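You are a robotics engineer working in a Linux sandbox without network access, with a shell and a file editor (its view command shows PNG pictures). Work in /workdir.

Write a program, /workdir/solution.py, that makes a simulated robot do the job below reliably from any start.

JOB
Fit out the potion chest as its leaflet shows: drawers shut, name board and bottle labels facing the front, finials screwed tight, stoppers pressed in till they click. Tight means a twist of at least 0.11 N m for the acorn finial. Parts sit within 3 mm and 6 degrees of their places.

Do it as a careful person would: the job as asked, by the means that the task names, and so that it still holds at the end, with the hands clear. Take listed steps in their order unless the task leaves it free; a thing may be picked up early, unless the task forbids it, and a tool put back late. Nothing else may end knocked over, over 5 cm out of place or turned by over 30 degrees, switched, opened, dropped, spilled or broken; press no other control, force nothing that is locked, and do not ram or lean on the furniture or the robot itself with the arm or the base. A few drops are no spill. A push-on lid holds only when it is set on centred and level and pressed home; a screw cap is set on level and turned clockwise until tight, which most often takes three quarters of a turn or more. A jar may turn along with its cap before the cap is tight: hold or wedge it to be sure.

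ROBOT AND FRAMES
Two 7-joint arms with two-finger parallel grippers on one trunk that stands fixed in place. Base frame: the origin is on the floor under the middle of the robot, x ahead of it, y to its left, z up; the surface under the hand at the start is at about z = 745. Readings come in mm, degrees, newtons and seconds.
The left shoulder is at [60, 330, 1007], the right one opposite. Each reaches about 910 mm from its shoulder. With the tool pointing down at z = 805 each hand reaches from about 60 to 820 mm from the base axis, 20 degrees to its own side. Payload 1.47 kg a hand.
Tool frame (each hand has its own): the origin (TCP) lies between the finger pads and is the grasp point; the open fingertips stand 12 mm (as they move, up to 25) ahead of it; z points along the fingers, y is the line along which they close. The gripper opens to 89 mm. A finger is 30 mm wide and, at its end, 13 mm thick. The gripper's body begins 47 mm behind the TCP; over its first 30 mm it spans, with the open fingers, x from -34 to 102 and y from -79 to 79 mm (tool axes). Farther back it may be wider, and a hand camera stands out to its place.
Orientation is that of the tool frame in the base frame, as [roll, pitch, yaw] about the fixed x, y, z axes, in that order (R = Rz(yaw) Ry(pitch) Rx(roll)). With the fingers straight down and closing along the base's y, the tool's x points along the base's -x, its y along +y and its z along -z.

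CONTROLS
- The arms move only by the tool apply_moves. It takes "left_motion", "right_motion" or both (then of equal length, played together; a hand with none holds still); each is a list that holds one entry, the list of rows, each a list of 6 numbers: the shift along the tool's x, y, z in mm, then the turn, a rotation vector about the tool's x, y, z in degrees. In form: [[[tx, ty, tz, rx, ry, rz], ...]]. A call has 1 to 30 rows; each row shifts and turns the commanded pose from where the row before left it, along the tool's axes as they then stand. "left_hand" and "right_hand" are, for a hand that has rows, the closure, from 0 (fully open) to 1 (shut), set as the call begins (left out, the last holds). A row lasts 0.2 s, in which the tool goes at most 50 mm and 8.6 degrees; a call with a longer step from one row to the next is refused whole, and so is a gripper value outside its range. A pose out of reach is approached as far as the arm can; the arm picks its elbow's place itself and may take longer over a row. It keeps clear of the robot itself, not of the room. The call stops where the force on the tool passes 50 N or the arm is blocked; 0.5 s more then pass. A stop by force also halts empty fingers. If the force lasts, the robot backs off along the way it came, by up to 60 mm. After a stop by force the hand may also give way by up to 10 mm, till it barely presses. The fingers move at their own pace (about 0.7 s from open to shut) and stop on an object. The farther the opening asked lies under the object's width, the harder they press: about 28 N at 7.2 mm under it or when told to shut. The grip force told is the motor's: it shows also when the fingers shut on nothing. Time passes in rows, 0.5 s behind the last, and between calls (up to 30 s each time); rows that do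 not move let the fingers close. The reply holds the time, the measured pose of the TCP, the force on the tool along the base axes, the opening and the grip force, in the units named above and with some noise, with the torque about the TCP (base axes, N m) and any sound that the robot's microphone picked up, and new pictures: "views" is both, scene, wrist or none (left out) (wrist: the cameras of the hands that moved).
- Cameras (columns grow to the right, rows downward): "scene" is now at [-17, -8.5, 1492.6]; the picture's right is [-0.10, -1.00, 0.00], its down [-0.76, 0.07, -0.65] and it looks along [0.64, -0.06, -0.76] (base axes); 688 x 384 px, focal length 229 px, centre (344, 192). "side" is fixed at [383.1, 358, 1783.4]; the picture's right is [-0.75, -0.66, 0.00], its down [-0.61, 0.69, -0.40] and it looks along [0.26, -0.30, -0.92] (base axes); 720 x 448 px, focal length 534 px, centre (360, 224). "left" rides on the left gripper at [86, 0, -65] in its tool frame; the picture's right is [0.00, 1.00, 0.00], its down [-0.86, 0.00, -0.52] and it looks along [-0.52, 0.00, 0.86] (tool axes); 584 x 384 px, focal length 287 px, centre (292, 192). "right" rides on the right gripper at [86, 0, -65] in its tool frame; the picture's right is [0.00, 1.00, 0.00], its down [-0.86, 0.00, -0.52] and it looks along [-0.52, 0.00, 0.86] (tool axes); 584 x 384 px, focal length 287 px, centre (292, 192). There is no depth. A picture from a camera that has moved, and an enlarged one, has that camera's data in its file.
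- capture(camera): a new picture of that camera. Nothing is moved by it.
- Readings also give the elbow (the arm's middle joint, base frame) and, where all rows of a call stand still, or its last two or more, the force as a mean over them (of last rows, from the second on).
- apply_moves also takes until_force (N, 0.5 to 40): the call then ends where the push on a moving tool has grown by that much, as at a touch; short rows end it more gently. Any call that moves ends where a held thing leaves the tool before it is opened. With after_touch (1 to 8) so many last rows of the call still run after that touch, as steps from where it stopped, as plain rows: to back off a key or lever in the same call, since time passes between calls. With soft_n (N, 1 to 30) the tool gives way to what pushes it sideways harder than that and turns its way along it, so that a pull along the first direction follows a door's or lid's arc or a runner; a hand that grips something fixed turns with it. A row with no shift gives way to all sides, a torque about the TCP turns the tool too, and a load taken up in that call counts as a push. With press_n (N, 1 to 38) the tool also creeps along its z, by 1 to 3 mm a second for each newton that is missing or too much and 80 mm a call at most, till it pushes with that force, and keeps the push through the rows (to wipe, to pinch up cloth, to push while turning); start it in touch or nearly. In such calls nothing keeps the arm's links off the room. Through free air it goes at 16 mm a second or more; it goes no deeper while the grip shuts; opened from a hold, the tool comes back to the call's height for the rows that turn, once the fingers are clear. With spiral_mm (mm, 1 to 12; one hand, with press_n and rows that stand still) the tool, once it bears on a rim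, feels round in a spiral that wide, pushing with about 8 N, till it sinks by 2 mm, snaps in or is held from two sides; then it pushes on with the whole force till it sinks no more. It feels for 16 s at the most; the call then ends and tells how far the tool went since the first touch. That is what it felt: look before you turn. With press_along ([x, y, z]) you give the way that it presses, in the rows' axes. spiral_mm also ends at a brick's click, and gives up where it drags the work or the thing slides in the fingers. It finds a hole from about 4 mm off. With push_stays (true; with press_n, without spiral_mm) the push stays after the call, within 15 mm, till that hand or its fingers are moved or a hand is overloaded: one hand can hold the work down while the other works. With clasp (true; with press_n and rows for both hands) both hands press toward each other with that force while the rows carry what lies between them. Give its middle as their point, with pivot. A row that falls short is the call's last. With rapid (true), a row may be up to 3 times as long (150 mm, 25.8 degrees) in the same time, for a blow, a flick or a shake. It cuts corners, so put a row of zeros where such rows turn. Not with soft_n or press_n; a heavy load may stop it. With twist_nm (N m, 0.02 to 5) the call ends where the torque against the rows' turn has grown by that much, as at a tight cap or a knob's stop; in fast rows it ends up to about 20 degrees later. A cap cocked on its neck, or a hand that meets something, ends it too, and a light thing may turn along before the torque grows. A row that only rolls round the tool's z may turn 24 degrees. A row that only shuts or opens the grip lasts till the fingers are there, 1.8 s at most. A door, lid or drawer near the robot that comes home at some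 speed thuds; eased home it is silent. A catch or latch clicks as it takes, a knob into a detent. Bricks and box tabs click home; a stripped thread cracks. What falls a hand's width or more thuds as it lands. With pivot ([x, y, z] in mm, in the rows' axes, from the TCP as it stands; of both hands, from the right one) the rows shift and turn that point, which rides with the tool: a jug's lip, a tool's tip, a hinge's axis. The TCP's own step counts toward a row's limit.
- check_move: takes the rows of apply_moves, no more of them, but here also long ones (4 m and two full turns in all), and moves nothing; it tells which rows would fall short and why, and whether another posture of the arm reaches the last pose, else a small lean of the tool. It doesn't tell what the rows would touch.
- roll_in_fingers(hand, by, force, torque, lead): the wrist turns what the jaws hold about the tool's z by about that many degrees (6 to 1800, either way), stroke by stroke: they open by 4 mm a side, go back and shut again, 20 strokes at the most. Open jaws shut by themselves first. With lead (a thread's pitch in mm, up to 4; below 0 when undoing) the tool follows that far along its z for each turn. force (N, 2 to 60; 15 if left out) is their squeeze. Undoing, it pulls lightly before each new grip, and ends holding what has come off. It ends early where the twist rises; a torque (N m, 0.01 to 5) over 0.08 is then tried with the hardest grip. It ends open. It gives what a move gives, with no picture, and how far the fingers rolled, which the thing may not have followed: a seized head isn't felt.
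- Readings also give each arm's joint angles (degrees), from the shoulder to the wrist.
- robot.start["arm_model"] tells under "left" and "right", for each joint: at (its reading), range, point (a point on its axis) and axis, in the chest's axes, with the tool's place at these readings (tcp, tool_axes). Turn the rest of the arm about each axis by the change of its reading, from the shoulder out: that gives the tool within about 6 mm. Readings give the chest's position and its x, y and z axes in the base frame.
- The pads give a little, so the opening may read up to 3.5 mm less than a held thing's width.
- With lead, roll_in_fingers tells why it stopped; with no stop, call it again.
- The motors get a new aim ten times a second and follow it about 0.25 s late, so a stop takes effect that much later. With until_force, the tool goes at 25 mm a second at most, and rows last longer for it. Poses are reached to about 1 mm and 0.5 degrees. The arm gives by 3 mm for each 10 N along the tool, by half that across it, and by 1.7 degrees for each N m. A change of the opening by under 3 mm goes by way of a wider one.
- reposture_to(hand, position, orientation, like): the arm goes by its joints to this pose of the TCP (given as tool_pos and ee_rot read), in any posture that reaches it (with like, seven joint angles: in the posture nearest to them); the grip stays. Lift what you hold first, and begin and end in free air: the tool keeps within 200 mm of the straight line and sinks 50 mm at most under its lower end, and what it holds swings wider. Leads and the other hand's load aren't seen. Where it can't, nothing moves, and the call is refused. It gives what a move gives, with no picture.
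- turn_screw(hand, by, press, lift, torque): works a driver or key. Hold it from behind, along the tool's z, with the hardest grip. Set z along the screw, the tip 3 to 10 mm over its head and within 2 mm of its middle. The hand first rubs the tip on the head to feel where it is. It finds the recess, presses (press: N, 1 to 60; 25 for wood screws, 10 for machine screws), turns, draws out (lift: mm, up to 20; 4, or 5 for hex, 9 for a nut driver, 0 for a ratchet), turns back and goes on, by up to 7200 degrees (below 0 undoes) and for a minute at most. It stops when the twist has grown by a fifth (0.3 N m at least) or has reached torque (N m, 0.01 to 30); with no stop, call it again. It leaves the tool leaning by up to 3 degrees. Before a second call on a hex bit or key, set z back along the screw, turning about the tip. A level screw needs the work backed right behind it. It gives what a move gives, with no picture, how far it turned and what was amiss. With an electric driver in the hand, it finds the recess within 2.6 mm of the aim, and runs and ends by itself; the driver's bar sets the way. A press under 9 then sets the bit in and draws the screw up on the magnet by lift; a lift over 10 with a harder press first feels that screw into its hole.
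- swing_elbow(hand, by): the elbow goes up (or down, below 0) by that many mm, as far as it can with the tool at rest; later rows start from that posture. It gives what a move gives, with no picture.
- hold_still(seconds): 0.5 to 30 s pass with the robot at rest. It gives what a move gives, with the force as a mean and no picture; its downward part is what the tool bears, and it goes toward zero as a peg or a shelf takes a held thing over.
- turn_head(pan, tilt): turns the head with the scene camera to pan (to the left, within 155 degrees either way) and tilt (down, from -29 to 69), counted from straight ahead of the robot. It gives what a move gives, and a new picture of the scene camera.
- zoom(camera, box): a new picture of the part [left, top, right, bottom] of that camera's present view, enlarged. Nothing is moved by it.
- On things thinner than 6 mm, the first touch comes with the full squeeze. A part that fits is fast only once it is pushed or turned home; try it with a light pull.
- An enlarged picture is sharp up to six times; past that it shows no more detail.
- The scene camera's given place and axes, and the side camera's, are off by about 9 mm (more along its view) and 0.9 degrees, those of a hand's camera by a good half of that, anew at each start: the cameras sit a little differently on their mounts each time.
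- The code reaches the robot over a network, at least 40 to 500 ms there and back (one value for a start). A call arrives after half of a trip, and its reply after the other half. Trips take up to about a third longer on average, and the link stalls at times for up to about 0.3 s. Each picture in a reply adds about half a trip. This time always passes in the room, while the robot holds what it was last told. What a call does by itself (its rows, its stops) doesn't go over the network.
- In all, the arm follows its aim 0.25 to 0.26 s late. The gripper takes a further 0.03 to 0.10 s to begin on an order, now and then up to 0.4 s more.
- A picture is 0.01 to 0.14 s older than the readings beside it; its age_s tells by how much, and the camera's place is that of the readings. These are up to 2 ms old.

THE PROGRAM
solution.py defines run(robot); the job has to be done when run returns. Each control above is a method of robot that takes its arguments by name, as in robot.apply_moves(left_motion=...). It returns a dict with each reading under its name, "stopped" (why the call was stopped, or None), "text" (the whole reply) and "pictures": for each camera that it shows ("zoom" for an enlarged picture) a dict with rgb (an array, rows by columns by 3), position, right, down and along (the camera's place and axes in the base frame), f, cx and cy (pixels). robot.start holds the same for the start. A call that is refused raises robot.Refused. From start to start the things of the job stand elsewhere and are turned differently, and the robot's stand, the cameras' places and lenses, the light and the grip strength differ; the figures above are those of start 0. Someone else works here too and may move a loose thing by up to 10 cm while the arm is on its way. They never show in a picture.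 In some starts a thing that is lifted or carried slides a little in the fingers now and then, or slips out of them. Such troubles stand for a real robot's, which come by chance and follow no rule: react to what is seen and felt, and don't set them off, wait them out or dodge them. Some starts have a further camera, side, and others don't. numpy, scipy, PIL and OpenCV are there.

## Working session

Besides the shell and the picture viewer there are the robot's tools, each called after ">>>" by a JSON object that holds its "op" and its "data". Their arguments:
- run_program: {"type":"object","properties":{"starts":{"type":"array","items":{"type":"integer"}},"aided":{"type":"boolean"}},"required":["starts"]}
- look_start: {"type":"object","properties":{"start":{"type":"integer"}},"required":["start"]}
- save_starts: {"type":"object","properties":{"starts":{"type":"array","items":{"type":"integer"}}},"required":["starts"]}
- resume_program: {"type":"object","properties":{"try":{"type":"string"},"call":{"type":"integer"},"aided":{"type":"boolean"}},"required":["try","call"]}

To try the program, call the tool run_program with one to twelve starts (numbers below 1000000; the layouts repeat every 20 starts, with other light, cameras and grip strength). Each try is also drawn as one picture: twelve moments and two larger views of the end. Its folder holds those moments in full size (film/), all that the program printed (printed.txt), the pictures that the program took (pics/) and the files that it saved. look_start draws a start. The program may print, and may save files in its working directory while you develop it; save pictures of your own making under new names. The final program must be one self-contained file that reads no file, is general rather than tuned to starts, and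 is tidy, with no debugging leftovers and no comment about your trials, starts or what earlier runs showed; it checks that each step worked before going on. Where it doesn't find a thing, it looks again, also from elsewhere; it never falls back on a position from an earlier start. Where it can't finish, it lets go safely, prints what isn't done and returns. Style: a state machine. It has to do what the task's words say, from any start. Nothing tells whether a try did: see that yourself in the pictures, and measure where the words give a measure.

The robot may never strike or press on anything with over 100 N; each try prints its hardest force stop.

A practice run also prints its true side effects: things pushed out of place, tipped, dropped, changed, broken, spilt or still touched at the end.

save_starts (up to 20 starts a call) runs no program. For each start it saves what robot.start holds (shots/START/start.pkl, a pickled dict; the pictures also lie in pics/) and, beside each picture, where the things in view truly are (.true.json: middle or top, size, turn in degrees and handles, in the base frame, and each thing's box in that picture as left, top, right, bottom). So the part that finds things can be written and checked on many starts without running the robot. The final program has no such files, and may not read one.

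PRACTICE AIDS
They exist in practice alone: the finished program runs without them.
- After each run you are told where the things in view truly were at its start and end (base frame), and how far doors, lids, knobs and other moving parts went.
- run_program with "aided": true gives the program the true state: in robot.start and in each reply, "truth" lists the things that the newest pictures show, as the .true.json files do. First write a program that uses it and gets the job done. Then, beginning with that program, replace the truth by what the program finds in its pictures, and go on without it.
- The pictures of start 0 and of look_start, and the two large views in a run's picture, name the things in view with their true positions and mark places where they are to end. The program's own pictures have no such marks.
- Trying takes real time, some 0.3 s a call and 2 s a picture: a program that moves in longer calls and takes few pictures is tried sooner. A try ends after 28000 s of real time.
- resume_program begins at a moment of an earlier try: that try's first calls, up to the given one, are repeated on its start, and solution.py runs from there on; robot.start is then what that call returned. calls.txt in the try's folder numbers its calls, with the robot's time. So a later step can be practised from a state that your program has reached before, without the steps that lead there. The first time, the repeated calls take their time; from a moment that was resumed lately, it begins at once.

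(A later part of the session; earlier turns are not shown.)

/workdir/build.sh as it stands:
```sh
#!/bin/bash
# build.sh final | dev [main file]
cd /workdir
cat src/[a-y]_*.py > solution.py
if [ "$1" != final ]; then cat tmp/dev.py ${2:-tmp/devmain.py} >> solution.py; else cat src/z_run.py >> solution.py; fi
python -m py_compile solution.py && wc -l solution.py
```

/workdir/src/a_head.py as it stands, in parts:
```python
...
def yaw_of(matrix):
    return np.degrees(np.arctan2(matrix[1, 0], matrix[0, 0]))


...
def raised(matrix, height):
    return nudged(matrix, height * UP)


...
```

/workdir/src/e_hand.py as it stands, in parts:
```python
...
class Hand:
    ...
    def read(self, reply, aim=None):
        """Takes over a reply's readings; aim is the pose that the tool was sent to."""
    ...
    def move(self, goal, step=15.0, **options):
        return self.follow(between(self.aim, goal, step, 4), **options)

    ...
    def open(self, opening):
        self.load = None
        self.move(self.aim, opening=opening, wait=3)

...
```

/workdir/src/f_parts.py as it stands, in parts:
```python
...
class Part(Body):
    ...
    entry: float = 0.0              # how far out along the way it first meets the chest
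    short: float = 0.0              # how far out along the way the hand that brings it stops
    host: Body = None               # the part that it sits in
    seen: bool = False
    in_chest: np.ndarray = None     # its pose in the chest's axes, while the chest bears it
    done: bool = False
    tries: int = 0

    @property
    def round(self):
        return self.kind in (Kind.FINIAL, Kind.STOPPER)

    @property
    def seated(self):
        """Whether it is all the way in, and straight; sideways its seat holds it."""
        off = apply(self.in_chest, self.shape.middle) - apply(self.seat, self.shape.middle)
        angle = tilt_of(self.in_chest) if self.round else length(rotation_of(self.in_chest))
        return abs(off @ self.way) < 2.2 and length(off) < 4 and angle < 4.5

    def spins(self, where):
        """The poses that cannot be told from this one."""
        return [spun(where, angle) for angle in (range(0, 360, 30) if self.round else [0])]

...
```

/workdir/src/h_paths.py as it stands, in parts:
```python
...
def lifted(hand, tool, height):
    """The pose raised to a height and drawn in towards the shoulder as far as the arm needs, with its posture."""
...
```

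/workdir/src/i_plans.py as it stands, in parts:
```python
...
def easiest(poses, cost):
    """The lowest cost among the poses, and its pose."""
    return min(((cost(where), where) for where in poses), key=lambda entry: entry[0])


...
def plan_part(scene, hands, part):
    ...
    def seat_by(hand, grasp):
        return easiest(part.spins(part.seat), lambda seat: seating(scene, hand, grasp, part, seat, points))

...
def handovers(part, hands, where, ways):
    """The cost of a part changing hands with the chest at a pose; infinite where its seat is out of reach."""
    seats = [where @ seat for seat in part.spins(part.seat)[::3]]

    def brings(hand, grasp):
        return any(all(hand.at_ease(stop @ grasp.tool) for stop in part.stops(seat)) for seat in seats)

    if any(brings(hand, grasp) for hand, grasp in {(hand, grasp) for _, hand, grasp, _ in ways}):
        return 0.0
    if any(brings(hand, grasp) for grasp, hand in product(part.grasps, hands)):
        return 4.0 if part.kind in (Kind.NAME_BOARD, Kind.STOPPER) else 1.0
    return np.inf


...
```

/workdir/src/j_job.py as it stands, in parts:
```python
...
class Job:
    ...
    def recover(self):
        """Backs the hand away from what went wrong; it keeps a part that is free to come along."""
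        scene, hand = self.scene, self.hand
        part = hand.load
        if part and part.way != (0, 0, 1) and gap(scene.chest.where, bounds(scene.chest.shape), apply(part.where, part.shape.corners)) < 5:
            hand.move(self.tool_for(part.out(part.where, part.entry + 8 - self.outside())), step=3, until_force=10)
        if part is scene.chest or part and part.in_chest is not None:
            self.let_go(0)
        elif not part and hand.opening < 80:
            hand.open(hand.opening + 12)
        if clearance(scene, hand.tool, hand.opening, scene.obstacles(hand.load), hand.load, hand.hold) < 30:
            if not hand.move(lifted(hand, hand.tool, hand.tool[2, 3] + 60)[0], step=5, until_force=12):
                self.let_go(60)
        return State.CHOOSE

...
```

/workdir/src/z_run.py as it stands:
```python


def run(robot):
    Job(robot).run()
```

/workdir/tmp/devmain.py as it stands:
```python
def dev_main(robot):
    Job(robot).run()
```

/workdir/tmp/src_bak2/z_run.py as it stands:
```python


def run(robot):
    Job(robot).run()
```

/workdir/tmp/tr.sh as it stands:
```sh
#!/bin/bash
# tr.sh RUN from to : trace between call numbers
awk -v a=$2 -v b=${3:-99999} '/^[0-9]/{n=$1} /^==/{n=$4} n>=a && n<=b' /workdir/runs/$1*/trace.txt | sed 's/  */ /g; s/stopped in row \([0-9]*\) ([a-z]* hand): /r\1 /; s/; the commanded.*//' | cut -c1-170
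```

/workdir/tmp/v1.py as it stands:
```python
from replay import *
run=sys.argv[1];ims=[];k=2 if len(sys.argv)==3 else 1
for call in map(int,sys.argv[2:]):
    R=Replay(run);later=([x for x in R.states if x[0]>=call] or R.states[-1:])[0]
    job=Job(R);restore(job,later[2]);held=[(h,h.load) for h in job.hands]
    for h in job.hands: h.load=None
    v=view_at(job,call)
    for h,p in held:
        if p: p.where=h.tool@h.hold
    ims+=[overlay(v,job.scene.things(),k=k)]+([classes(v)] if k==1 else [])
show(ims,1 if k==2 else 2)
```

```bash
cd /workdir && cat tmp/lib.py tmp/t7.py tmp/fitcol.py; tmp/tr.sh 023_start8 470 520
```

```text
import glob,pickle,json,sys,os,time
for _f in sorted(glob.glob('/workdir/src/[a-y]_*.py')): exec(compile(open(_f).read(),_f,'exec'),globals())
np.set_printoptions(precision=2,suppress=True,linewidth=200)
sys.path.insert(0,'/workdir/tmp')
CAM=np.eye(4);CAM[:3,:3]=np.array([[0,1,0],[-.8555,0,-.5177],[-.5177,0,.8555]]).T;CAM[:3,3]=(86,0,-65)
SH={'potion chest':chest_shape(),'potions name board':name_board_shape(),'acorn finial':finial_shape(),'cork stopper':stopper_shape()}
for c in('pink','cream','blue'): SH[c+' chest drawer']=drawer_shape(c)
for c in BOTTLES: SH[c+' potion bottle']=bottle_shape(c)
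def mkview(p,eye,w=89):
    v=View(p,eye);v.tool=v.nominal@inverse(CAM);v.blinds=[Body(finger_shape(round(w)),v.tool)];return v
def truebodies(T):
    out=[]
    for t in T:
        if t['name'] in SH and not t.get('tilt'):
            s=SH[t['name']];W=upright((0,0,0),t['yaw']);W[:3,3]=np.array(t['centre'])-apply(W,s.middle)
            if abs(W[2,3]-754.3)<1.5: W[2,3]=754.3
            b=Body(s,W);b.name=t['name'];out.append(b)
    return out
def overlay(v,bodies,others=(),k=2):
    im=cv2.resize(np.uint8(np.clip(v.image,0,255)),None,fx=k,fy=k,interpolation=cv2.INTER_CUBIC)
    for b in bodies:
        P,n,f,w=match_edges(b,v,[o for o in (*bodies,*others) if o is not b],2)
        U=v.project(apply(b.where,P))
        for u,e,ww in zip(U,np.abs(((U-f)*n).sum(1)),w):
            cv2.circle(im,(int(u[0]*k),int(u[1]*k)),1 if k>1 else 0,(0,255,0) if e<.9 and ww>.05 else (255,0,0),-1)
    return im
def show(ims,cols=2,name='m.png'):
    ims=list(ims)+[ims[0]*0]*(-len(ims)%cols)
    cv2.imwrite('/workdir/tmp/'+name,np.vstack([np.hstack(ims[i:i+cols]) for i in range(0,len(ims),cols)])[...,::-1])
PAL=np.array([(200,170,110),(150,150,160),(0,0,0),(130,85,40),(40,130,40),(255,255,210),(255,150,190),(40,90,255),(255,220,0),(150,0,220),(0,220,220),(255,120,0),(220,0,0),(90,30,30)])
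def classes(v):
    P=colour_table()[v.cells];return np.uint8(P@PAL[:P.shape[-1]]+(1-P.sum(-1,keepdims=True))*np.array([255,255,255]))
class Refused(Exception): pass
def logviews(run):
    "views of a logged run in order: (call number, side, view); hands"
    start,log=pickle.load(open(f'/workdir/runs/{run}/log.pkl','rb'))
    class R: pass
    R.start=start;H={k:Hand(R,k) for k in('left','right')};V=[]
    for i,(n,kw,r) in enumerate(log):
        if isinstance(r,str): continue
        if n=='capture' and kw['camera'] in H: v=H[kw['camera']].view(r);v.side=kw['camera'];v.call=i+1;v.truth=r.get('truth');v.opening=H[v.side].opening;V.append(v)
        elif 'left_tool_pos' in r: [h.read(r) for h in H.values()]
    return H,V
def errors(sc,T):
    E=[]
    for p in sc.things():
        b=min(T,key=lambda t:length(t['centre']-p.middle));E.append([*(p.middle-b['centre']),0 if p.round else wrap(yaw_of(p.where)-b['yaw'])])
    return np.array(E)
from lib import *
from lay import things
names=list(COLOURS)
def harvest(v,B,board,fix,D,n=300):
    H,W=v.image.shape[:2];pix=np.stack(np.meshgrid(np.arange(W)+.5,np.arange(H)+.5),-1).reshape(-1,2);rays=v.rays(pix);o=v.camera[:3,3]
    dep=np.full(len(rays),np.inf);lab=np.full(len(rays),-1)
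    A=B+[Body(f.shape,board.where) for f in fix[:2]]+[board]+v.blinds;N=[b.name for b in B]+['rack','rack','','finger']
    for k,b in enumerate(A):
        d,col,_=b.shape.cast(b.where,o,rays);m=d<dep;dep[m]=d[m];lab[m]=col[m]+100*k
    L=apply(inverse(board.where),v.on_level(pix,745))
    lab[(lab<0)&(L[:,0]>-200)&(L[:,0]<320)&(((L[:,1]>180)&(L[:,1]<200))|((L[:,0]>120)&(L[:,1]>180)&(L[:,1]<300)))]=5001
    lab=np.float32(lab.reshape(H,W));ok=(cv2.erode(lab,np.ones((5,5)))==cv2.dilate(lab,np.ones((5,5))))&(lab>=0)
    for l in np.unique(lab[ok]).astype(int):
        k=l//100;nm='' if k==50 else N[k]
        px=v.image[ok&(lab==l)]
        if nm=='finger': px=px[px.max(1)<55]
        px=px[np.random.permutation(len(px))[:n]]
        D.setdefault((names[l%100],nm),[]).append(px)
if __name__=='__main__':
  D={};out={}
  for s in sys.argv[2:]:
    H,V=logviews('011_start'+s);sc=Scene();T=things(int(s));sc.find_board(V[:2])
    for p in sc.missing(): sc.find(p,V[:2])
    for side in('right','left'):
        t=time.time();vs=[v for v in V if v.side==side];eye=H[side].eye
        lev=sc.calibrate(H[side],vs);E=errors(sc,T);refine([sc.board],vs,reach=15);refine([sc.board],vs,reach=4)
        print(s,side,eye.mount[:3,3],rotation_of(eye.mount),round(eye.lens,4),round(lev,2),round(time.time()-t,1),[p.name for p in sc.missing()]);print('    med',np.median(E[:11],0),'yaw',E[:11,3].round(),'xy',np.hypot(*(E-np.median(E,0))[:,:2].T).round(1))
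        B=truebodies(T)
        for b in B: b.where=nudged(b.where,np.median(E[:11,:3],0))
        refine(B,vs,slack=(1,1,1,.05,.05,1),reach=3)
        for v in vs: harvest(v,B,sc.board,sc.fixtures,D)
  pickle.dump({k:np.vstack(x) for k,x in D.items()},open(f'pix_{sys.argv[1]}.pkl','wb'))
import numpy as np,pickle,cv2,re,glob,sys
np.random.seed(0)
wrap=lambda a:(a+180)%360-180
D={}
for f in glob.glob('/workdir/tmp/pix*.pkl'):
    for k,x in pickle.load(open(f,'rb')).items(): D[k+(f,)]=x
K=dict(board=(38,3),grey=(45,2),black=(42,3),wood=(33,4),green=(80,3),cream=(40,3),pink=(5,3),blue=(218,4),gold=(38,2),purple=(320,4),teal=(130,4),orange=(25,2),red=(10,4),cork=(25,3))
out=[]
for c,(h0,k) in K.items():
    parts=[x[np.random.permutation(len(x))[:8000]] for kk,x in D.items() if kk[0]==c and not(c=='black' and 'bottle' in kk[1]) and not(c=='wood' and kk[1]=='potion chest')]
    px=np.vstack(parts);hsv=cv2.cvtColor(np.float32(px).reshape(1,-1,3),cv2.COLOR_RGB2HSV)[0]
    X=np.c_[h0+wrap(hsv[:,0]-h0),hsv[:,1],np.log((hsv[:,2]+1)/190)];g=1.5/px.max(1).clip(5);N=np.c_[50*g/(hsv[:,1]+.02),g,0*g]
    best=None
    for trial in range(6):
        M=X[np.random.choice(len(X),k)];S=np.tile(X.std(0),(k,1))
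        for it in range(40):
            V=S[:,None]**2+N[None]**2;d=((X[None]-M[:,None])**2/V).sum(-1);p=(1+d/8)**-5.5/np.sqrt(V.prod(-1));r=p/(p.sum(0)+1e-4);w=r*11/(8+d)
            M=(w[...,None]/V*X).sum(1)/(w[...,None]/V).sum(1)
            S=np.sqrt(np.maximum(S**2*((w[...,None]*(X[None]-M[:,None])**2/V).sum(1)/r.sum(1)[:,None]),np.array([1.3,.025,.12])**2))
        ll=np.log(p.sum(0)+1e-4).mean()
        if best is None or ll>best[0]: best=(ll,M,S)
    _,M,S=best;S=S*1.15;o=np.argsort(-M[:,2])
    rows=[f"({M[i,0]%360:.0f}, {S[i,0]:.1f}, {M[i,1]:.2f}, {S[i,1]:.2f}, {M[i,2]:.2f}, {S[i,2]:.2f})" for i in o]
    pad=' '*(len(c)+9)
    out.append(f'    "{c}": ['+(',\n'+pad).join(', '.join(rows[i:i+2]) for i in range(0,k,2))+'],')
f='/workdir/src/b_colours.py';s=open(f).read()
s=re.sub(r'COLOURS = \{\n.*?\}\n','COLOURS = {\n'+'\n'.join(out)+'\n}\n',s,count=1,flags=re.S);open(f,'w').write(s);print('\n'.join(out))
470 1069s apply l [507.4 -4.2 927.4] F [0.6 0.1 0.3] w 20.9 J7 -113.7 
471 1070s apply l [506.2 -5.6 927.4] F [ 0.2 -0.3 -0.3] w 20.9 J7 -113.2 
472 1071s apply l [507.3 -5.2 927.1] F [-0.2 0.3 -0.1] w 20.9 J7 -113.6 
473 1074s apply l [507.1 -5.2 915.9] F [ 0.5 -0.2 0.2] w 20.9 J7 -113.5 4.0 ['heard: snap', 'r11 TOUCH
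== PRESS call 473 purple bottle's stopper left cpu 8
474 1076s apply l [507.3 -5.1 915.9] F [-0.2 0.8 -0.7] w 20.9 J7 -113.5 8 ['r8 TOUCH
475 1077s apply l [507.3 -5.1 915.9] F [-0.2 0. 0.6] w 30.9 J7 -113.5 
476 1078s apply l [506.2 -5.8 961.3] F [ 0.2 0. -0.1] w 30.9 J7 -113.4 
== CHECK call 476 purple bottle's stopper left cpu 8
477 1080s apply l [506.1 -5.9 961.1] F [ 0.4 0.5 -0.1] w 88.6 J7 -113.4 
478 1081s repos l [469.9 -7.1 983.3] F [-0.7 -0.5 -0.5] w 88.6 J7 -126.0 
479 capture left 
 fit chest 1.18 [-0.2 -0.47 -0.27] [ 0.15 -0.11 -0.13] @ [520.09 -81.52 854.16] -90.4
 fit purple bottle's stopper 1.49 [ 0.22 -0.27 1.29] [ 0.09 -0.04 -0.31] @ [506.42 -5.96 892.07] -60.7
== CHOOSE call 479 purple bottle's stopper left cpu 9
== APPROACH call 479 teal bottle's stopper left cpu 9
480 1085s repos l [ 488. 308.6 1052.2] F [-0.7 0.3 -0.7] w 88.6 J7 -128.0 
481 1086s repos l [ 329.8 489.8 1096.5] F [ 0.1 0.9 -0.6] w 88.6 J7 -130.5 
482 1089s apply r [ 330.1 -490.2 1097.1] F [ 0. 0.1 -0.3] w 28.8 J7 -130.1 
483 1091s repos r [ 410.2 -263.9 983.5] F [-0.3 -0.6 0.8] w 28.8 J7 -58.0 
484 1093s repos r [279.6 -50.8 872.2] F [-0.2 0.8 0.5] w 28.8 J7 13.7 
485 capture right 
 fit teal bottle's stopper 1.62 [-0.27 -1.79 0. ] [-0. -0. -0.99] @ [281.97 -50.44 769.73] 126.6
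== GRASP call 485 teal bottle's stopper right cpu 10
486 1095s apply r [282.5 -49.9 872.2] F [ 0. -0.5 0. ] w 28.8 J7 13.3 
487 1099s apply r [282.2 -50.3 793.7] F [-0.3 0.8 -0.6] w 28.8 J7 13.5 3.0 
488 capture right [('cork stopper', [282.0, 10.0, 770.0], 90.0, 0), ('cork stopper', [282.0, -50.0, 770.0], 90.0, 0)] 
 fit teal bottle's stopper 1.00 [-0.07 0.13 0. ] [-0. 0. -1.54] @ [281.91 -50.57 769.73] 126.1
489 1101s apply r [282.2 -50.4 793.6] F [ 0.7 0.1 -0.2] w 28.8 J7 14.6 
490 1102s apply r [281.3 -50.9 794.5] F [-0.6 0.3 0.3] w 28.8 J7 15.6 
491 1102s apply r [281.4 -50.9 795. ] F [-0.2 0.2 -0.7] w 28.8 J7 15.4 
492 1103s apply r [282.6 -50.6 794. ] F [0.4 0.3 0.1] w 28.8 J7 15.3 
493 1104s apply r [281.9 -49.8 794.3] F [ 0.1 0.3 -1.2] w 28.8 J7 15.2 
494 1105s apply r [282.4 -51. 794.3] F [-0.2 0.4 0. ] w 28.8 J7 15.7 
495 1106s apply r [282.5 -51.2 794.3] F [-0.6 0.3 0.1] w 21.0 J7 15.7 
== LIFT call 495 teal bottle's stopper right cpu 10
496 1110s apply r [282.3 -50.2 873.9] F [ 0.8 -0.7 0.7] w 21.0 J7 15.0 12 
497 capture right [('cork stopper', [283.0, -50.0, 849.0], 89.0, 1)] 
 loose 1.06 [ 0.56 1.15 -1.08] [-0.38 0.6 0.04]
 fit teal bottle's stopper 1.00 [-1.09 0.28 0.01] [-0.05 0. -0. ] @ [282.13 -50.71 848.83] 126.1
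== ALIGN call 497 teal bottle's stopper right cpu 10
498 1113s repos r [505.8 -55.7 950. ] F [ 0.2 0. -1.1] w 21.0 J7 32.1 
499 capture right [('potions name', [559.0, -80.0, 931.0], -90.0, 0), ('cork stopper', [507.0, -56.0, 926.0], 53.0, 1)] 
 loose 0.90 [ 0.52 0.09 -0.79] [-0.45 0.28 0.02]
 fit teal bottle's stopper 0.83 [-0.12 0.11 0. ] [-0.03 0. 0. ] @ [505.49 -56.29 925.74] 89.9
 fit chest 0.84 [-3.74 -2.74 -0.47] [-1.58 -0.15 0.57] @ [517.63 -77.94 853.96] -89.8
 fit teal bottle 0.93 [ 1.95 1.8 -1.72] [ 0. 0.17 -0. ] @ [504.47 -54.7 851.39] -88.6
500 1115s apply r [507.6 -54.3 951. ] F [ 0.4 -0.1 -1.1] w 21.0 J7 30.8 
501 1116s apply r [506.9 -54.5 929.2] F [-0.1 -0.6 0.2] w 21.0 J7 30.9 3.0 
502 capture right [('potions name', [559.0, -80.0, 931.0], -90.0, 0), ('cork stopper', [507.0, -55.0, 906.0], 53.0, 2), ('cork stopper', [507.0, -5.0, 892.0], 1.0, 0)] 
 loose 0.53 [-0.41 -0.18 -0.08] [ 0.03 -0.11 0.01]
 fit teal bottle's stopper 0.55 [0.13 0.42 0. ] [-0. 0. -0.] @ [505.42 -54.77 904.98] 90.2
 fit chest 0.69 [ 0.63 -2.21 -0.04] [-0.32 -0.04 -0.16] @ [512.66 -78.83 854.38] -90.0
 fit teal bottle -0.00 [-0. -0. -0.] [0. 0. 0.] @ [499.62 -55.55 851.56] -88.8
 TROUBLE the teal bottle is not in its socket
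== RECOVER call 502 teal bottle's stopper right cpu 12
503 1121s apply r [507. -54.2 989.6] F [ 0.1 -0.2 0.1] w 21.0 J7 31.1 12 
== CHOOSE call 503 teal bottle's stopper right cpu 12
== ALIGN call 503 teal bottle's stopper right cpu 12
504 1122s repos r [501.5 -55.6 951.1] F [-0.3 0.3 -0.4] w 21.0 J7 31.6 
505 capture right [('cork stopper', [502.0, -56.0, 927.0], 53.0, 1)] 
 loose 0.95 [ 0.94 0.09 -0.67] [-0.53 0.4 0.02]
 fit teal bottle's stopper 0.93 [-0.1 -0.42 -0. ] [-0.04 0. -0. ] @ [500.72 -55.87 926.34] 90.2
 fit chest 0.64 [4.59 4.98 0.14] [-0.12 0.05 0.09] @ [517.08 -83.5 854.57] -89.9
 fit teal bottle 0.44 [-5.11 1.17 -0.82] [-0.18 -0.66 0.16] @ [505.06 -55.09 850.95] -88.5
506 1124s apply r [505.6 -54.7 951.1] F [-0.3 0. -1. ] w 21.0 J7 31.8 
507 1126s apply r [505.9 -54.4 929.9] F [0.3 0.2 0.1] w 21.0 J7 31.8 3.0 
508 capture right [('potions name', [559.0, -80.0, 931.0], -90.0, 0), ('cork stopper', [506.0, -55.0, 906.0], 53.0, 1), ('cork stopper', [507.0, -5.0, 892.0], 1.0, 0)] 
 loose 0.70 [ 0.25 -0.08 -0.41] [0. 0.18 0.01]
 fit teal bottle's stopper 0.70 [0.07 0.25 0. ] [-0. 0. -0.] @ [504.97 -54.8 905.24] 90.2
 fit chest 0.70 [-1.59 -2.07 0.32] [-0.65 -0.15 0.11] @ [514.8 -81.83 854.74] -89.8
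 fit teal bottle 0.00 [ 0. 0. -0.] [0. 0. 0.] @ [502.69 -53.45 851.14] -88.4
 TROUBLE the teal bottle is not in its socket
== RECOVER call 508 teal bottle's stopper right cpu 13
509 1130s apply r [505.7 -54.7 990.4] F [ 0.1 -0.5 0.9] w 21.0 J7 31.7 12 
== CHOOSE call 509 teal bottle's stopper right cpu 13
== SET_DOWN call 509 teal bottle's stopper right cpu 14
510 1136s repos r [414.1 -60.4 889.9] F [ 0.7 0.1 -0.2] w 21.0 J7 -142.5 
511 1137s repos r [414.7 -61.2 869.7] F [-0.8 0. 0.2] w 21.0 J7 -142.0 
512 capture right [('cork stopper', [414.0, -61.0, 846.0], -127.0, 0)] 
 loose 1.19 [ 1.19 0.13 -0.97] [-0.68 0.83 0.09]
 fit teal bottle's stopper 1.12 [-0.01 -0.38 -0. ] [-0.07 0. -0. ] @ [415.07 -61.03 845.44] -90.0
513 1141s apply r [415.6 -60.3 796.2] F [ 0.3 -0.3 0.3] w 21.0 J7 -139.2 3.0 
514 1142s apply r [415.5 -60.5 795.2] F [-0.3 -0.1 0.1] w 21.0 J7 -139.2 
515 1144s apply r [415.2 -60.4 791.1] F [ 0.4 -0.6 0.9] w 21.0 J7 -138.9 3.0 ['r7 TOUCH
516 1146s apply r [415.3 -60.5 791.1] F [ 0.6 0.5 -0.4] w 30.4 J7 -139.6 
517 1147s apply r [414.5 -62.2 868.6] F [-0.1 0.9 -0.8] w 30.4 J7 -142.7 
== CHOOSE call 517 teal bottle's stopper right cpu 15
== APPROACH call 517 teal bottle's stopper right cpu 17
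518 1150s repos r [414.7 -62.2 888.9] F [ 0. 0. -0.2] w 30.4 J7 -143.1 
519 1152s repos r [ 329.6 -490.6 1097.4] F [-0.6 0.2 -0.2] w 30.4 J7 -130.8 
520 1154s apply l [ 329.7 489.6 1096.5] F [0.4 0.6 0.2] w 45.1 J7 -130.5 
```

```bash
cd /workdir/tmp && python v1.py 023_start8 499 502
```

```text
(no output)
```

View /workdir/tmp/m.png

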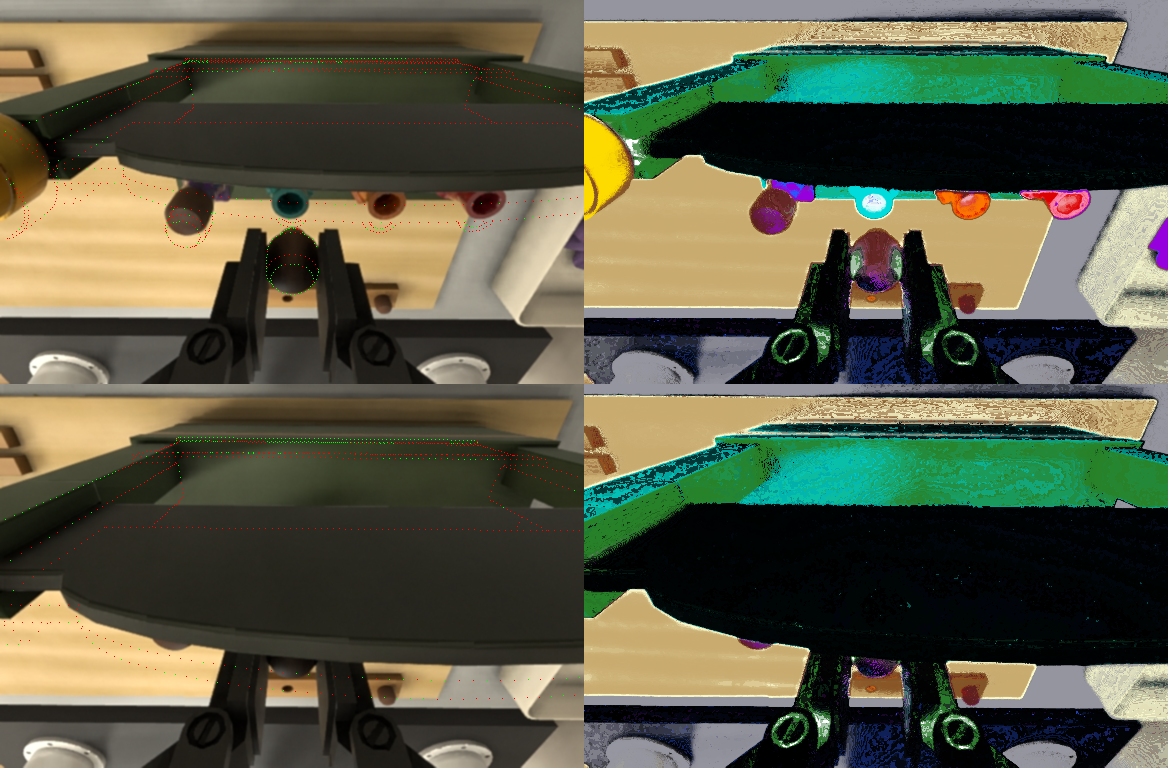

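```bash
cd /workdir && python - <<'E'
import re
def sub(f,a,b,n=1):
    s=open(f).read(); assert s.count(a)>=1,(f,a); open(f,'w').write(s.replace(a,b) if n==0 else s.replace(a,b,n))
sub('src/f_parts.py','''    def spins(self, where):''','''    @property
    def seats(self):
        """The poses in which it may be seated; a stopper's keep the hand's camera in front of the name board."""
        return [spin for spin in self.spins(self.seat) if not self.host or abs(yaw_of(spin)) < 100]

    def spins(self, where):''')
sub('src/i_plans.py','easiest(part.spins(part.seat), lambda','easiest(part.seats, lambda')
sub('src/i_plans.py','for seat in part.spins(part.seat)[::3]]','for seat in part.seats[::3]]')
sub('src/j_job.py','''            if not hand.move(lifted(hand, hand.tool, hand.tool[2, 3] + 60)[0], step=5, until_force=12):''','''            higher, _ = lifted(hand, hand.tool, hand.tool[2, 3] + 60) or (raised(hand.tool, 60), None)
            if not hand.move(higher, step=5, until_force=12):''')
E
python tmp/resume.py 023_start8 479 CHOOSE
```

```text
1918 solution.py
resume 023_start8 call 479 CHOOSE
```

>>> {"op": "resume_program", "data": {"try": "023_start8", "call": 479, "aided": true}}

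```text
start 8: the program ran to its end; ended at 1319 s after 140 calls; force stops 0; side effects: none; picture: runs/024_start8/film.png
truly, at the start (base frame, mm): potion chest middle [520.0, -80.0, 854.0], turned -90.0 degrees; pink chest drawer middle [319.0, 215.0, 773.0], turned -90.0 degrees; cream chest drawer middle [319.0, 120.0, 773.0], turned -90.0 degrees; blue chest drawer middle [319.0, 310.0, 773.0], turned -90.0 degrees; potions name board middle [552.0, 210.0, 783.0], turned -90.0 degrees; purple potion bottle middle [452.0, 240.0, 789.0], turned -65.0 degrees; teal potion bottle middle [477.0, 170.0, 789.0], turned -120.0 degrees; orange potion bottle middle [477.0, 310.0, 789.0], turned -105.0 degrees; red potion bottle middle [406.0, 172.0, 789.0], turned 50.0 degrees; acorn finial middle [447.0, 90.0, 770.0], turned 90.0 degrees; acorn finial middle [509.0, 82.0, 770.0], turned 140.0 degrees; cork stopper middle [282.0, 10.0, 770.0], turned 90.0 degrees; cork stopper middle [282.0, -50.0, 770.0], turned 90.0 degrees; cork stopper middle [282.0, -110.0, 770.0], turned 90.0 degrees; cork stopper middle [282.0, -170.0, 770.0], turned 90.0 degrees; chest project board middle [417.0, 60.0, 755.0], turned -90.0 degrees
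truly, at the end (base frame, mm): potion chest middle [521.0, -80.0, 854.0], turned -90.0 degrees; pink chest drawer middle [512.0, -14.0, 789.0], turned -90.0 degrees; cream chest drawer middle [513.0, -81.0, 789.0], turned -90.0 degrees; blue chest drawer middle [512.0, -146.0, 789.0], turned -90.0 degrees; potions name board middle [559.0, -80.0, 931.0], turned -90.0 degrees; purple potion bottle middle [507.0, -5.0, 853.0], turned -92.0 degrees; teal potion bottle middle [507.0, -56.0, 853.0], turned -90.0 degrees; orange potion bottle middle [507.0, -106.0, 853.0], turned -90.0 degrees; red potion bottle middle [507.0, -156.0, 853.0], turned -92.0 degrees; acorn finial middle [559.0, 17.0, 961.0], turned 56.0 degrees; acorn finial middle [559.0, -178.0, 961.0], turned 88.0 degrees; cork stopper middle [507.0, -156.0, 892.0], turned -167.0 degrees; cork stopper middle [507.0, -56.0, 892.0], turned -162.0 degrees; cork stopper middle [507.0, -5.0, 892.0], turned 1.0 degrees; cork stopper middle [507.0, -106.0, 892.0], turned 31.0 degrees; folded green t-shirt middle [407.0, 505.0, 776.0], turned -89.0 degrees
check: the teal bottle does not sit in its place
the chest is fitted out
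real 308 cpu 30 sim 1319 calls 619
```

View /workdir/runs/024_start8/film.png

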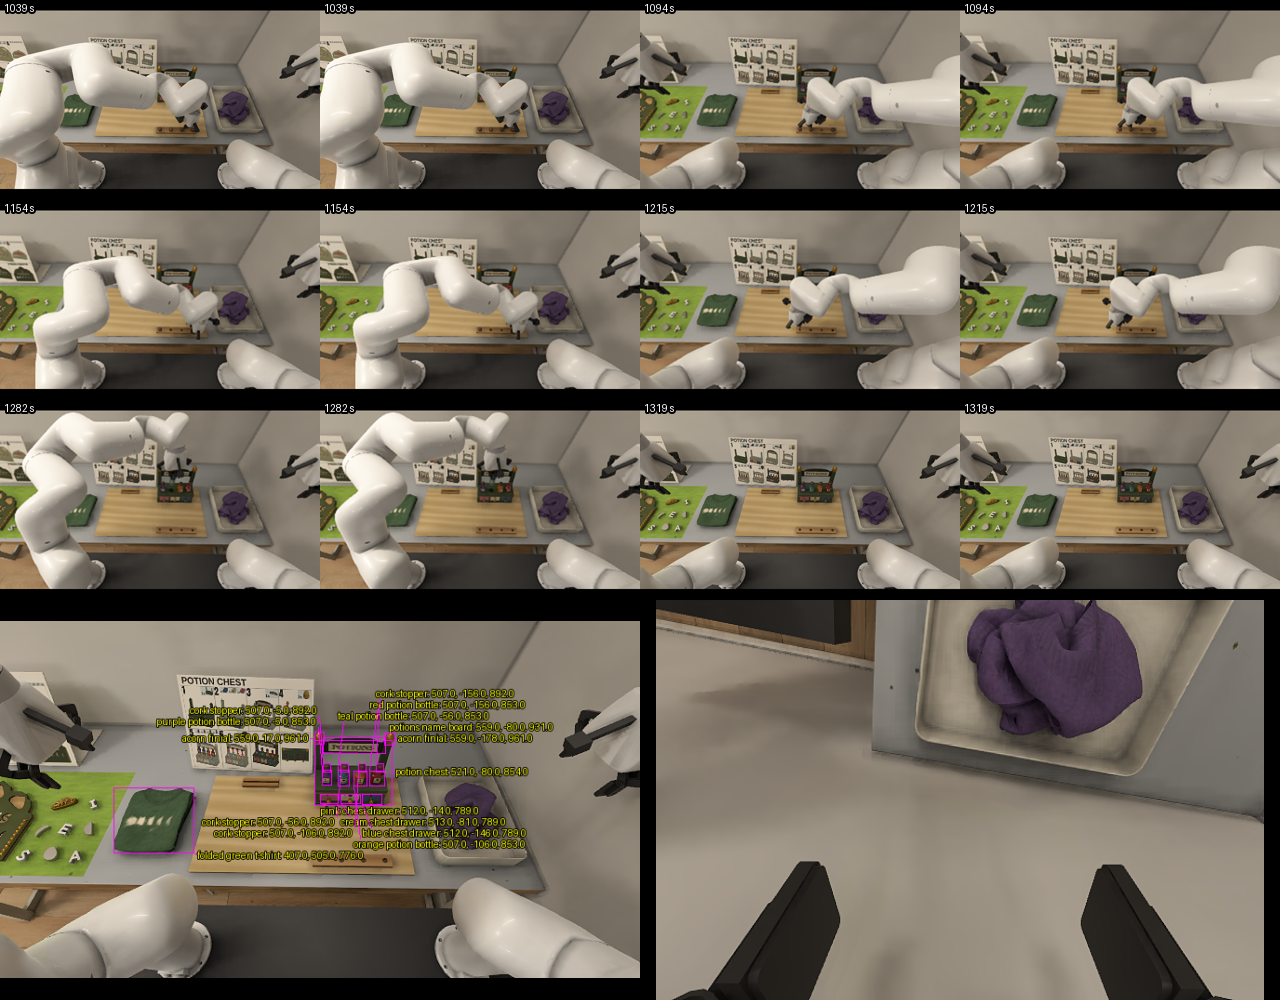

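```bash
cd /workdir && tmp/tr.sh 024_start8 570 | grep -v "apply\|repos" | cut -c1-140
```

```text
== PRESS call 570 red bottle's stopper right cpu 18
== CHECK call 573 red bottle's stopper right cpu 18
576 capture right 
 fit chest 1.12 [-0.08 -0.11 0.38] [0.14 0.05 0.04] @ [520.72 -79.68 854.81] -90.0
 fit red bottle's stopper 1.44 [ 0.05 0.57 -0.03] [-0.01 -0.24 0.04] @ [ 507.21 -155.3 892.19] -119.9
== CHOOSE call 576 red bottle's stopper right cpu 18
== INSPECT call 576 red bottle's stopper right cpu 18
579 capture right 
 fit chest 1.15 [ 0.49 -0.36 0.06] [ 0.25 -0.08 -0.17] @ [520.6 -80.08 854.49] -90.1
 fit pink drawer 1.17 [ 0.18 0.01 -0.04] [0.24 0.04 0.2 ] @ [511.61 -13.84 789.12] -89.8
 fit cream drawer 1.25 [0.19 0.06 0.03] [-0.35 -0.09 -0.07] @ [511.54 -80.49 789.29] -90.0
 fit name board 1.68 [-1.38 1.61 -0.86] [-0.58 0.03 0.06] @ [559.65 -79.66 930.74] -90.0
 fit left finial 1.50 [ 1.06 -0.81 0.32] [0.21 0.19 0.26] @ [561.06 17.85 960.25] 30.0
 fit purple bottle 1.39 [ 0.69 -0.58 0.38] [ 0.34 -0.01 0.91] @ [505.96 -4.86 853.97] -91.5
 fit teal bottle 1.34 [ 0.03 0.39 -0.69] [ 0.51 -0.19 -1.18] @ [506.26 -54.62 853.65] -84.4
== CHECK call 579 teal bottle right cpu 20
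582 capture right 
 fit chest 1.11 [-0.56 -0.22 0.19] [ 0.25 -0.14 -0.01] @ [520.81 -79.66 854.62] -90.2
 fit teal bottle 1.32 [ 0.22 -0.01 -0.01] [ 0.14 0.1 -0.27] @ [506.49 -54.42 853.73] -84.6
 TROUBLE the teal bottle does not sit in its place
== RECOVER call 582 teal bottle right cpu 21
== CHOOSE call 582 teal bottle right cpu 21
== APPROACH call 582 teal bottle right cpu 22
589 capture left 
 fit chest 0.99 [ 1.68 -0.75 -0.22] [-0.05 -0.08 -0.12] @ [520.5 -81.59 854.21] -90.3
== GRASP call 589 teal bottle left cpu 23
592 capture left [('potion chest', [521.0, -80.0, 854.0], -90.0, 0), ('teal potion ', [507.0, -55.0, 853.0], -85.0, 0), ('cork stopper', [50
 fit teal bottle 1.30 [-0.4 0.23 0. ] [-0.01 -0.01 -1.61] @ [506.42 -55.89 853.44] -86.4
== LIFT call 596 teal bottle left cpu 23
598 capture left [('teal potion ', [506.0, -55.0, 931.0], -84.0, 1), ('cork stopper', [505.0, -55.0, 971.0], -156.0, 1)] 
 loose 1.10 [-0.39 -1.03 0.25] [-0.62 -0.54 -1.48]
 fit teal bottle 1.05 [0.89 0.35 0. ] [0.18 0.05 1.87] @ [505.47 -56.36 931.95] -84.5
== ALIGN call 598 teal bottle left cpu 24
600 capture left [('potions name', [559.0, -80.0, 931.0], -90.0, 0), ('teal potion ', [507.0, -55.0, 891.0], -90.0, 0), ('cork stopper', [50
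 loose 0.96 [ 0.06 -0.13 -0.06] [-0.59 -0.26 0.49]
 fit teal bottle 0.94 [ 0.13 -0.02 0. ] [ 0.09 0.04 -0.66] @ [506.18 -56.61 891.15] -91.0
 fit chest 1.09 [-0.17 -0.14 0.17] [ 0.05 -0.11 -0. ] @ [520.27 -81.55 854.6 ] -90.3
603 capture left [('potions name', [559.0, -80.0, 931.0], -90.0, 0), ('teal potion ', [507.0, -55.0, 869.0], -89.0, 0), ('cork stopper', [50
 loose 1.30 [ 0.23 -0.01 -0.41] [-0.45 -0.31 -0.49]
 fit teal bottle 1.25 [-0.08 0.01 -0. ] [0.04 0.03 0.79] @ [506.29 -56.43 869.74] -89.7
 fit chest 1.05 [-0.3 -0.21 0.22] [ 0.07 -0.13 -0.03] @ [520.14 -81.44 854.64] -90.3
== INSERT call 603 teal bottle left cpu 25
== CHECK call 608 teal bottle left cpu 25
611 capture left 
 fit chest 1.15 [-0.42 -0.03 -0.37] [ 0.31 -0.08 -0.09] @ [520.24 -81.25 854.06] -90.4
 fit teal bottle 1.41 [ 0.38 -0.57 0.84] [0.24 0.06 0.04] @ [505.65 -56.7 853.56] -90.2
== CHOOSE call 611 teal bottle left cpu 26
== INSPECT call 611 teal bottle left cpu 26
614 capture left 
 fit chest 1.16 [ 0.08 -0.84 -0.67] [ 0.18 -0.18 -0.1 ] @ [519.94 -81.47 853.76] -90.5
 fit pink drawer 1.23 [ 0.2 -0.41 0.53] [ 0.13 -0.21 -0.4 ] @ [510.86 -15.49 788.81] -90.5
 fit cream drawer 1.24 [ 0.48 0.37 -0.83] [-0.37 -0.33 -0.47] @ [511.16 -82.42 787.73] -90.8
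 fit name board 1.61 [-0.12 0.74 -0.07] [-0.61 0.12 0.16] @ [559.82 -81.02 929.9 ] -90.2
 fit left finial 1.48 [ 1.27 -0.37 0.02] [ 0.07 0.15 -0.19] @ [562.39 16.72 959.31] 29.4
 fit purple bottle 1.19 [ 0.14 -0.06 0.12] [ 0.09 0.21 -0.41] @ [505.68 -6.3 853.23] -92.2
 fit teal bottle 1.33 [-0.07 -0.34 0.6 ] [ 0.03 -0.3 -0.67] @ [505.04 -56.81 853.84] -91.0
 fit purple bottle's stopper 1.52 [-0.26 -0.48 0.58] [0.19 0.05 0.34] @ [505.8 -5.86 892.14] -60.4
 fit teal bottle's stopper 1.55 [ 0.66 0.61 -0.04] [ 0.02 -0.03 0.08] @ [506.36 -56.83 891.4 ] -120.5
617 capture left 
 fit chest 1.18 [-0.68 -0.22 -0.47] [0.22 0.18 0.26] @ [520.04 -81.11 853.96] -90.2
 fit cream drawer 1.29 [-0.64 -0.5 0.85] [-0.09 0.02 0.32] @ [510.83 -81.04 788.79] -90.2
 fit blue drawer 1.33 [ 0.38 0.29 -1.02] [0.3 0.08 0.06] @ [ 511.32 -146.92 787.11] -90.0
 fit name board 1.63 [ 1.09 0.7 -0.41] [-0.44 -0.09 -0.12] @ [560.56 -82.04 929.72] -90.0
 fit right finial 1.51 [-1.62 -0.17 0.2 ] [-0.04 -0.07 0.38] @ [ 560.41 -180.02 959.43] 150.2
 fit orange bottle 1.35 [ 0.62 -0.05 -0.32] [ 0.02 -0.21 -0.67] @ [ 504.57 -106.44 854.04] -89.6
 fit red bottle 1.34 [ 0.36 -0.51 -0.15] [-0.15 -0.24 -1.33] @ [ 505.32 -156.65 853.22] -92.5
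 fit orange bottle's stopper 1.59 [ 0.07 0.29 -0.23] [-0.08 -0.05 -0.36] @ [ 505.88 -106.58 891.63] -60.7
 fit red bottle's stopper 1.56 [ 0.49 -0.03 0.55] [-0.03 -0.14 -0.29] @ [ 505.87 -157.17 891.69] -120.5
== FINISH call 617 teal bottle left cpu 30
```

```bash
cd /workdir && ./build.sh dev
```

```text
1910 solution.py
```

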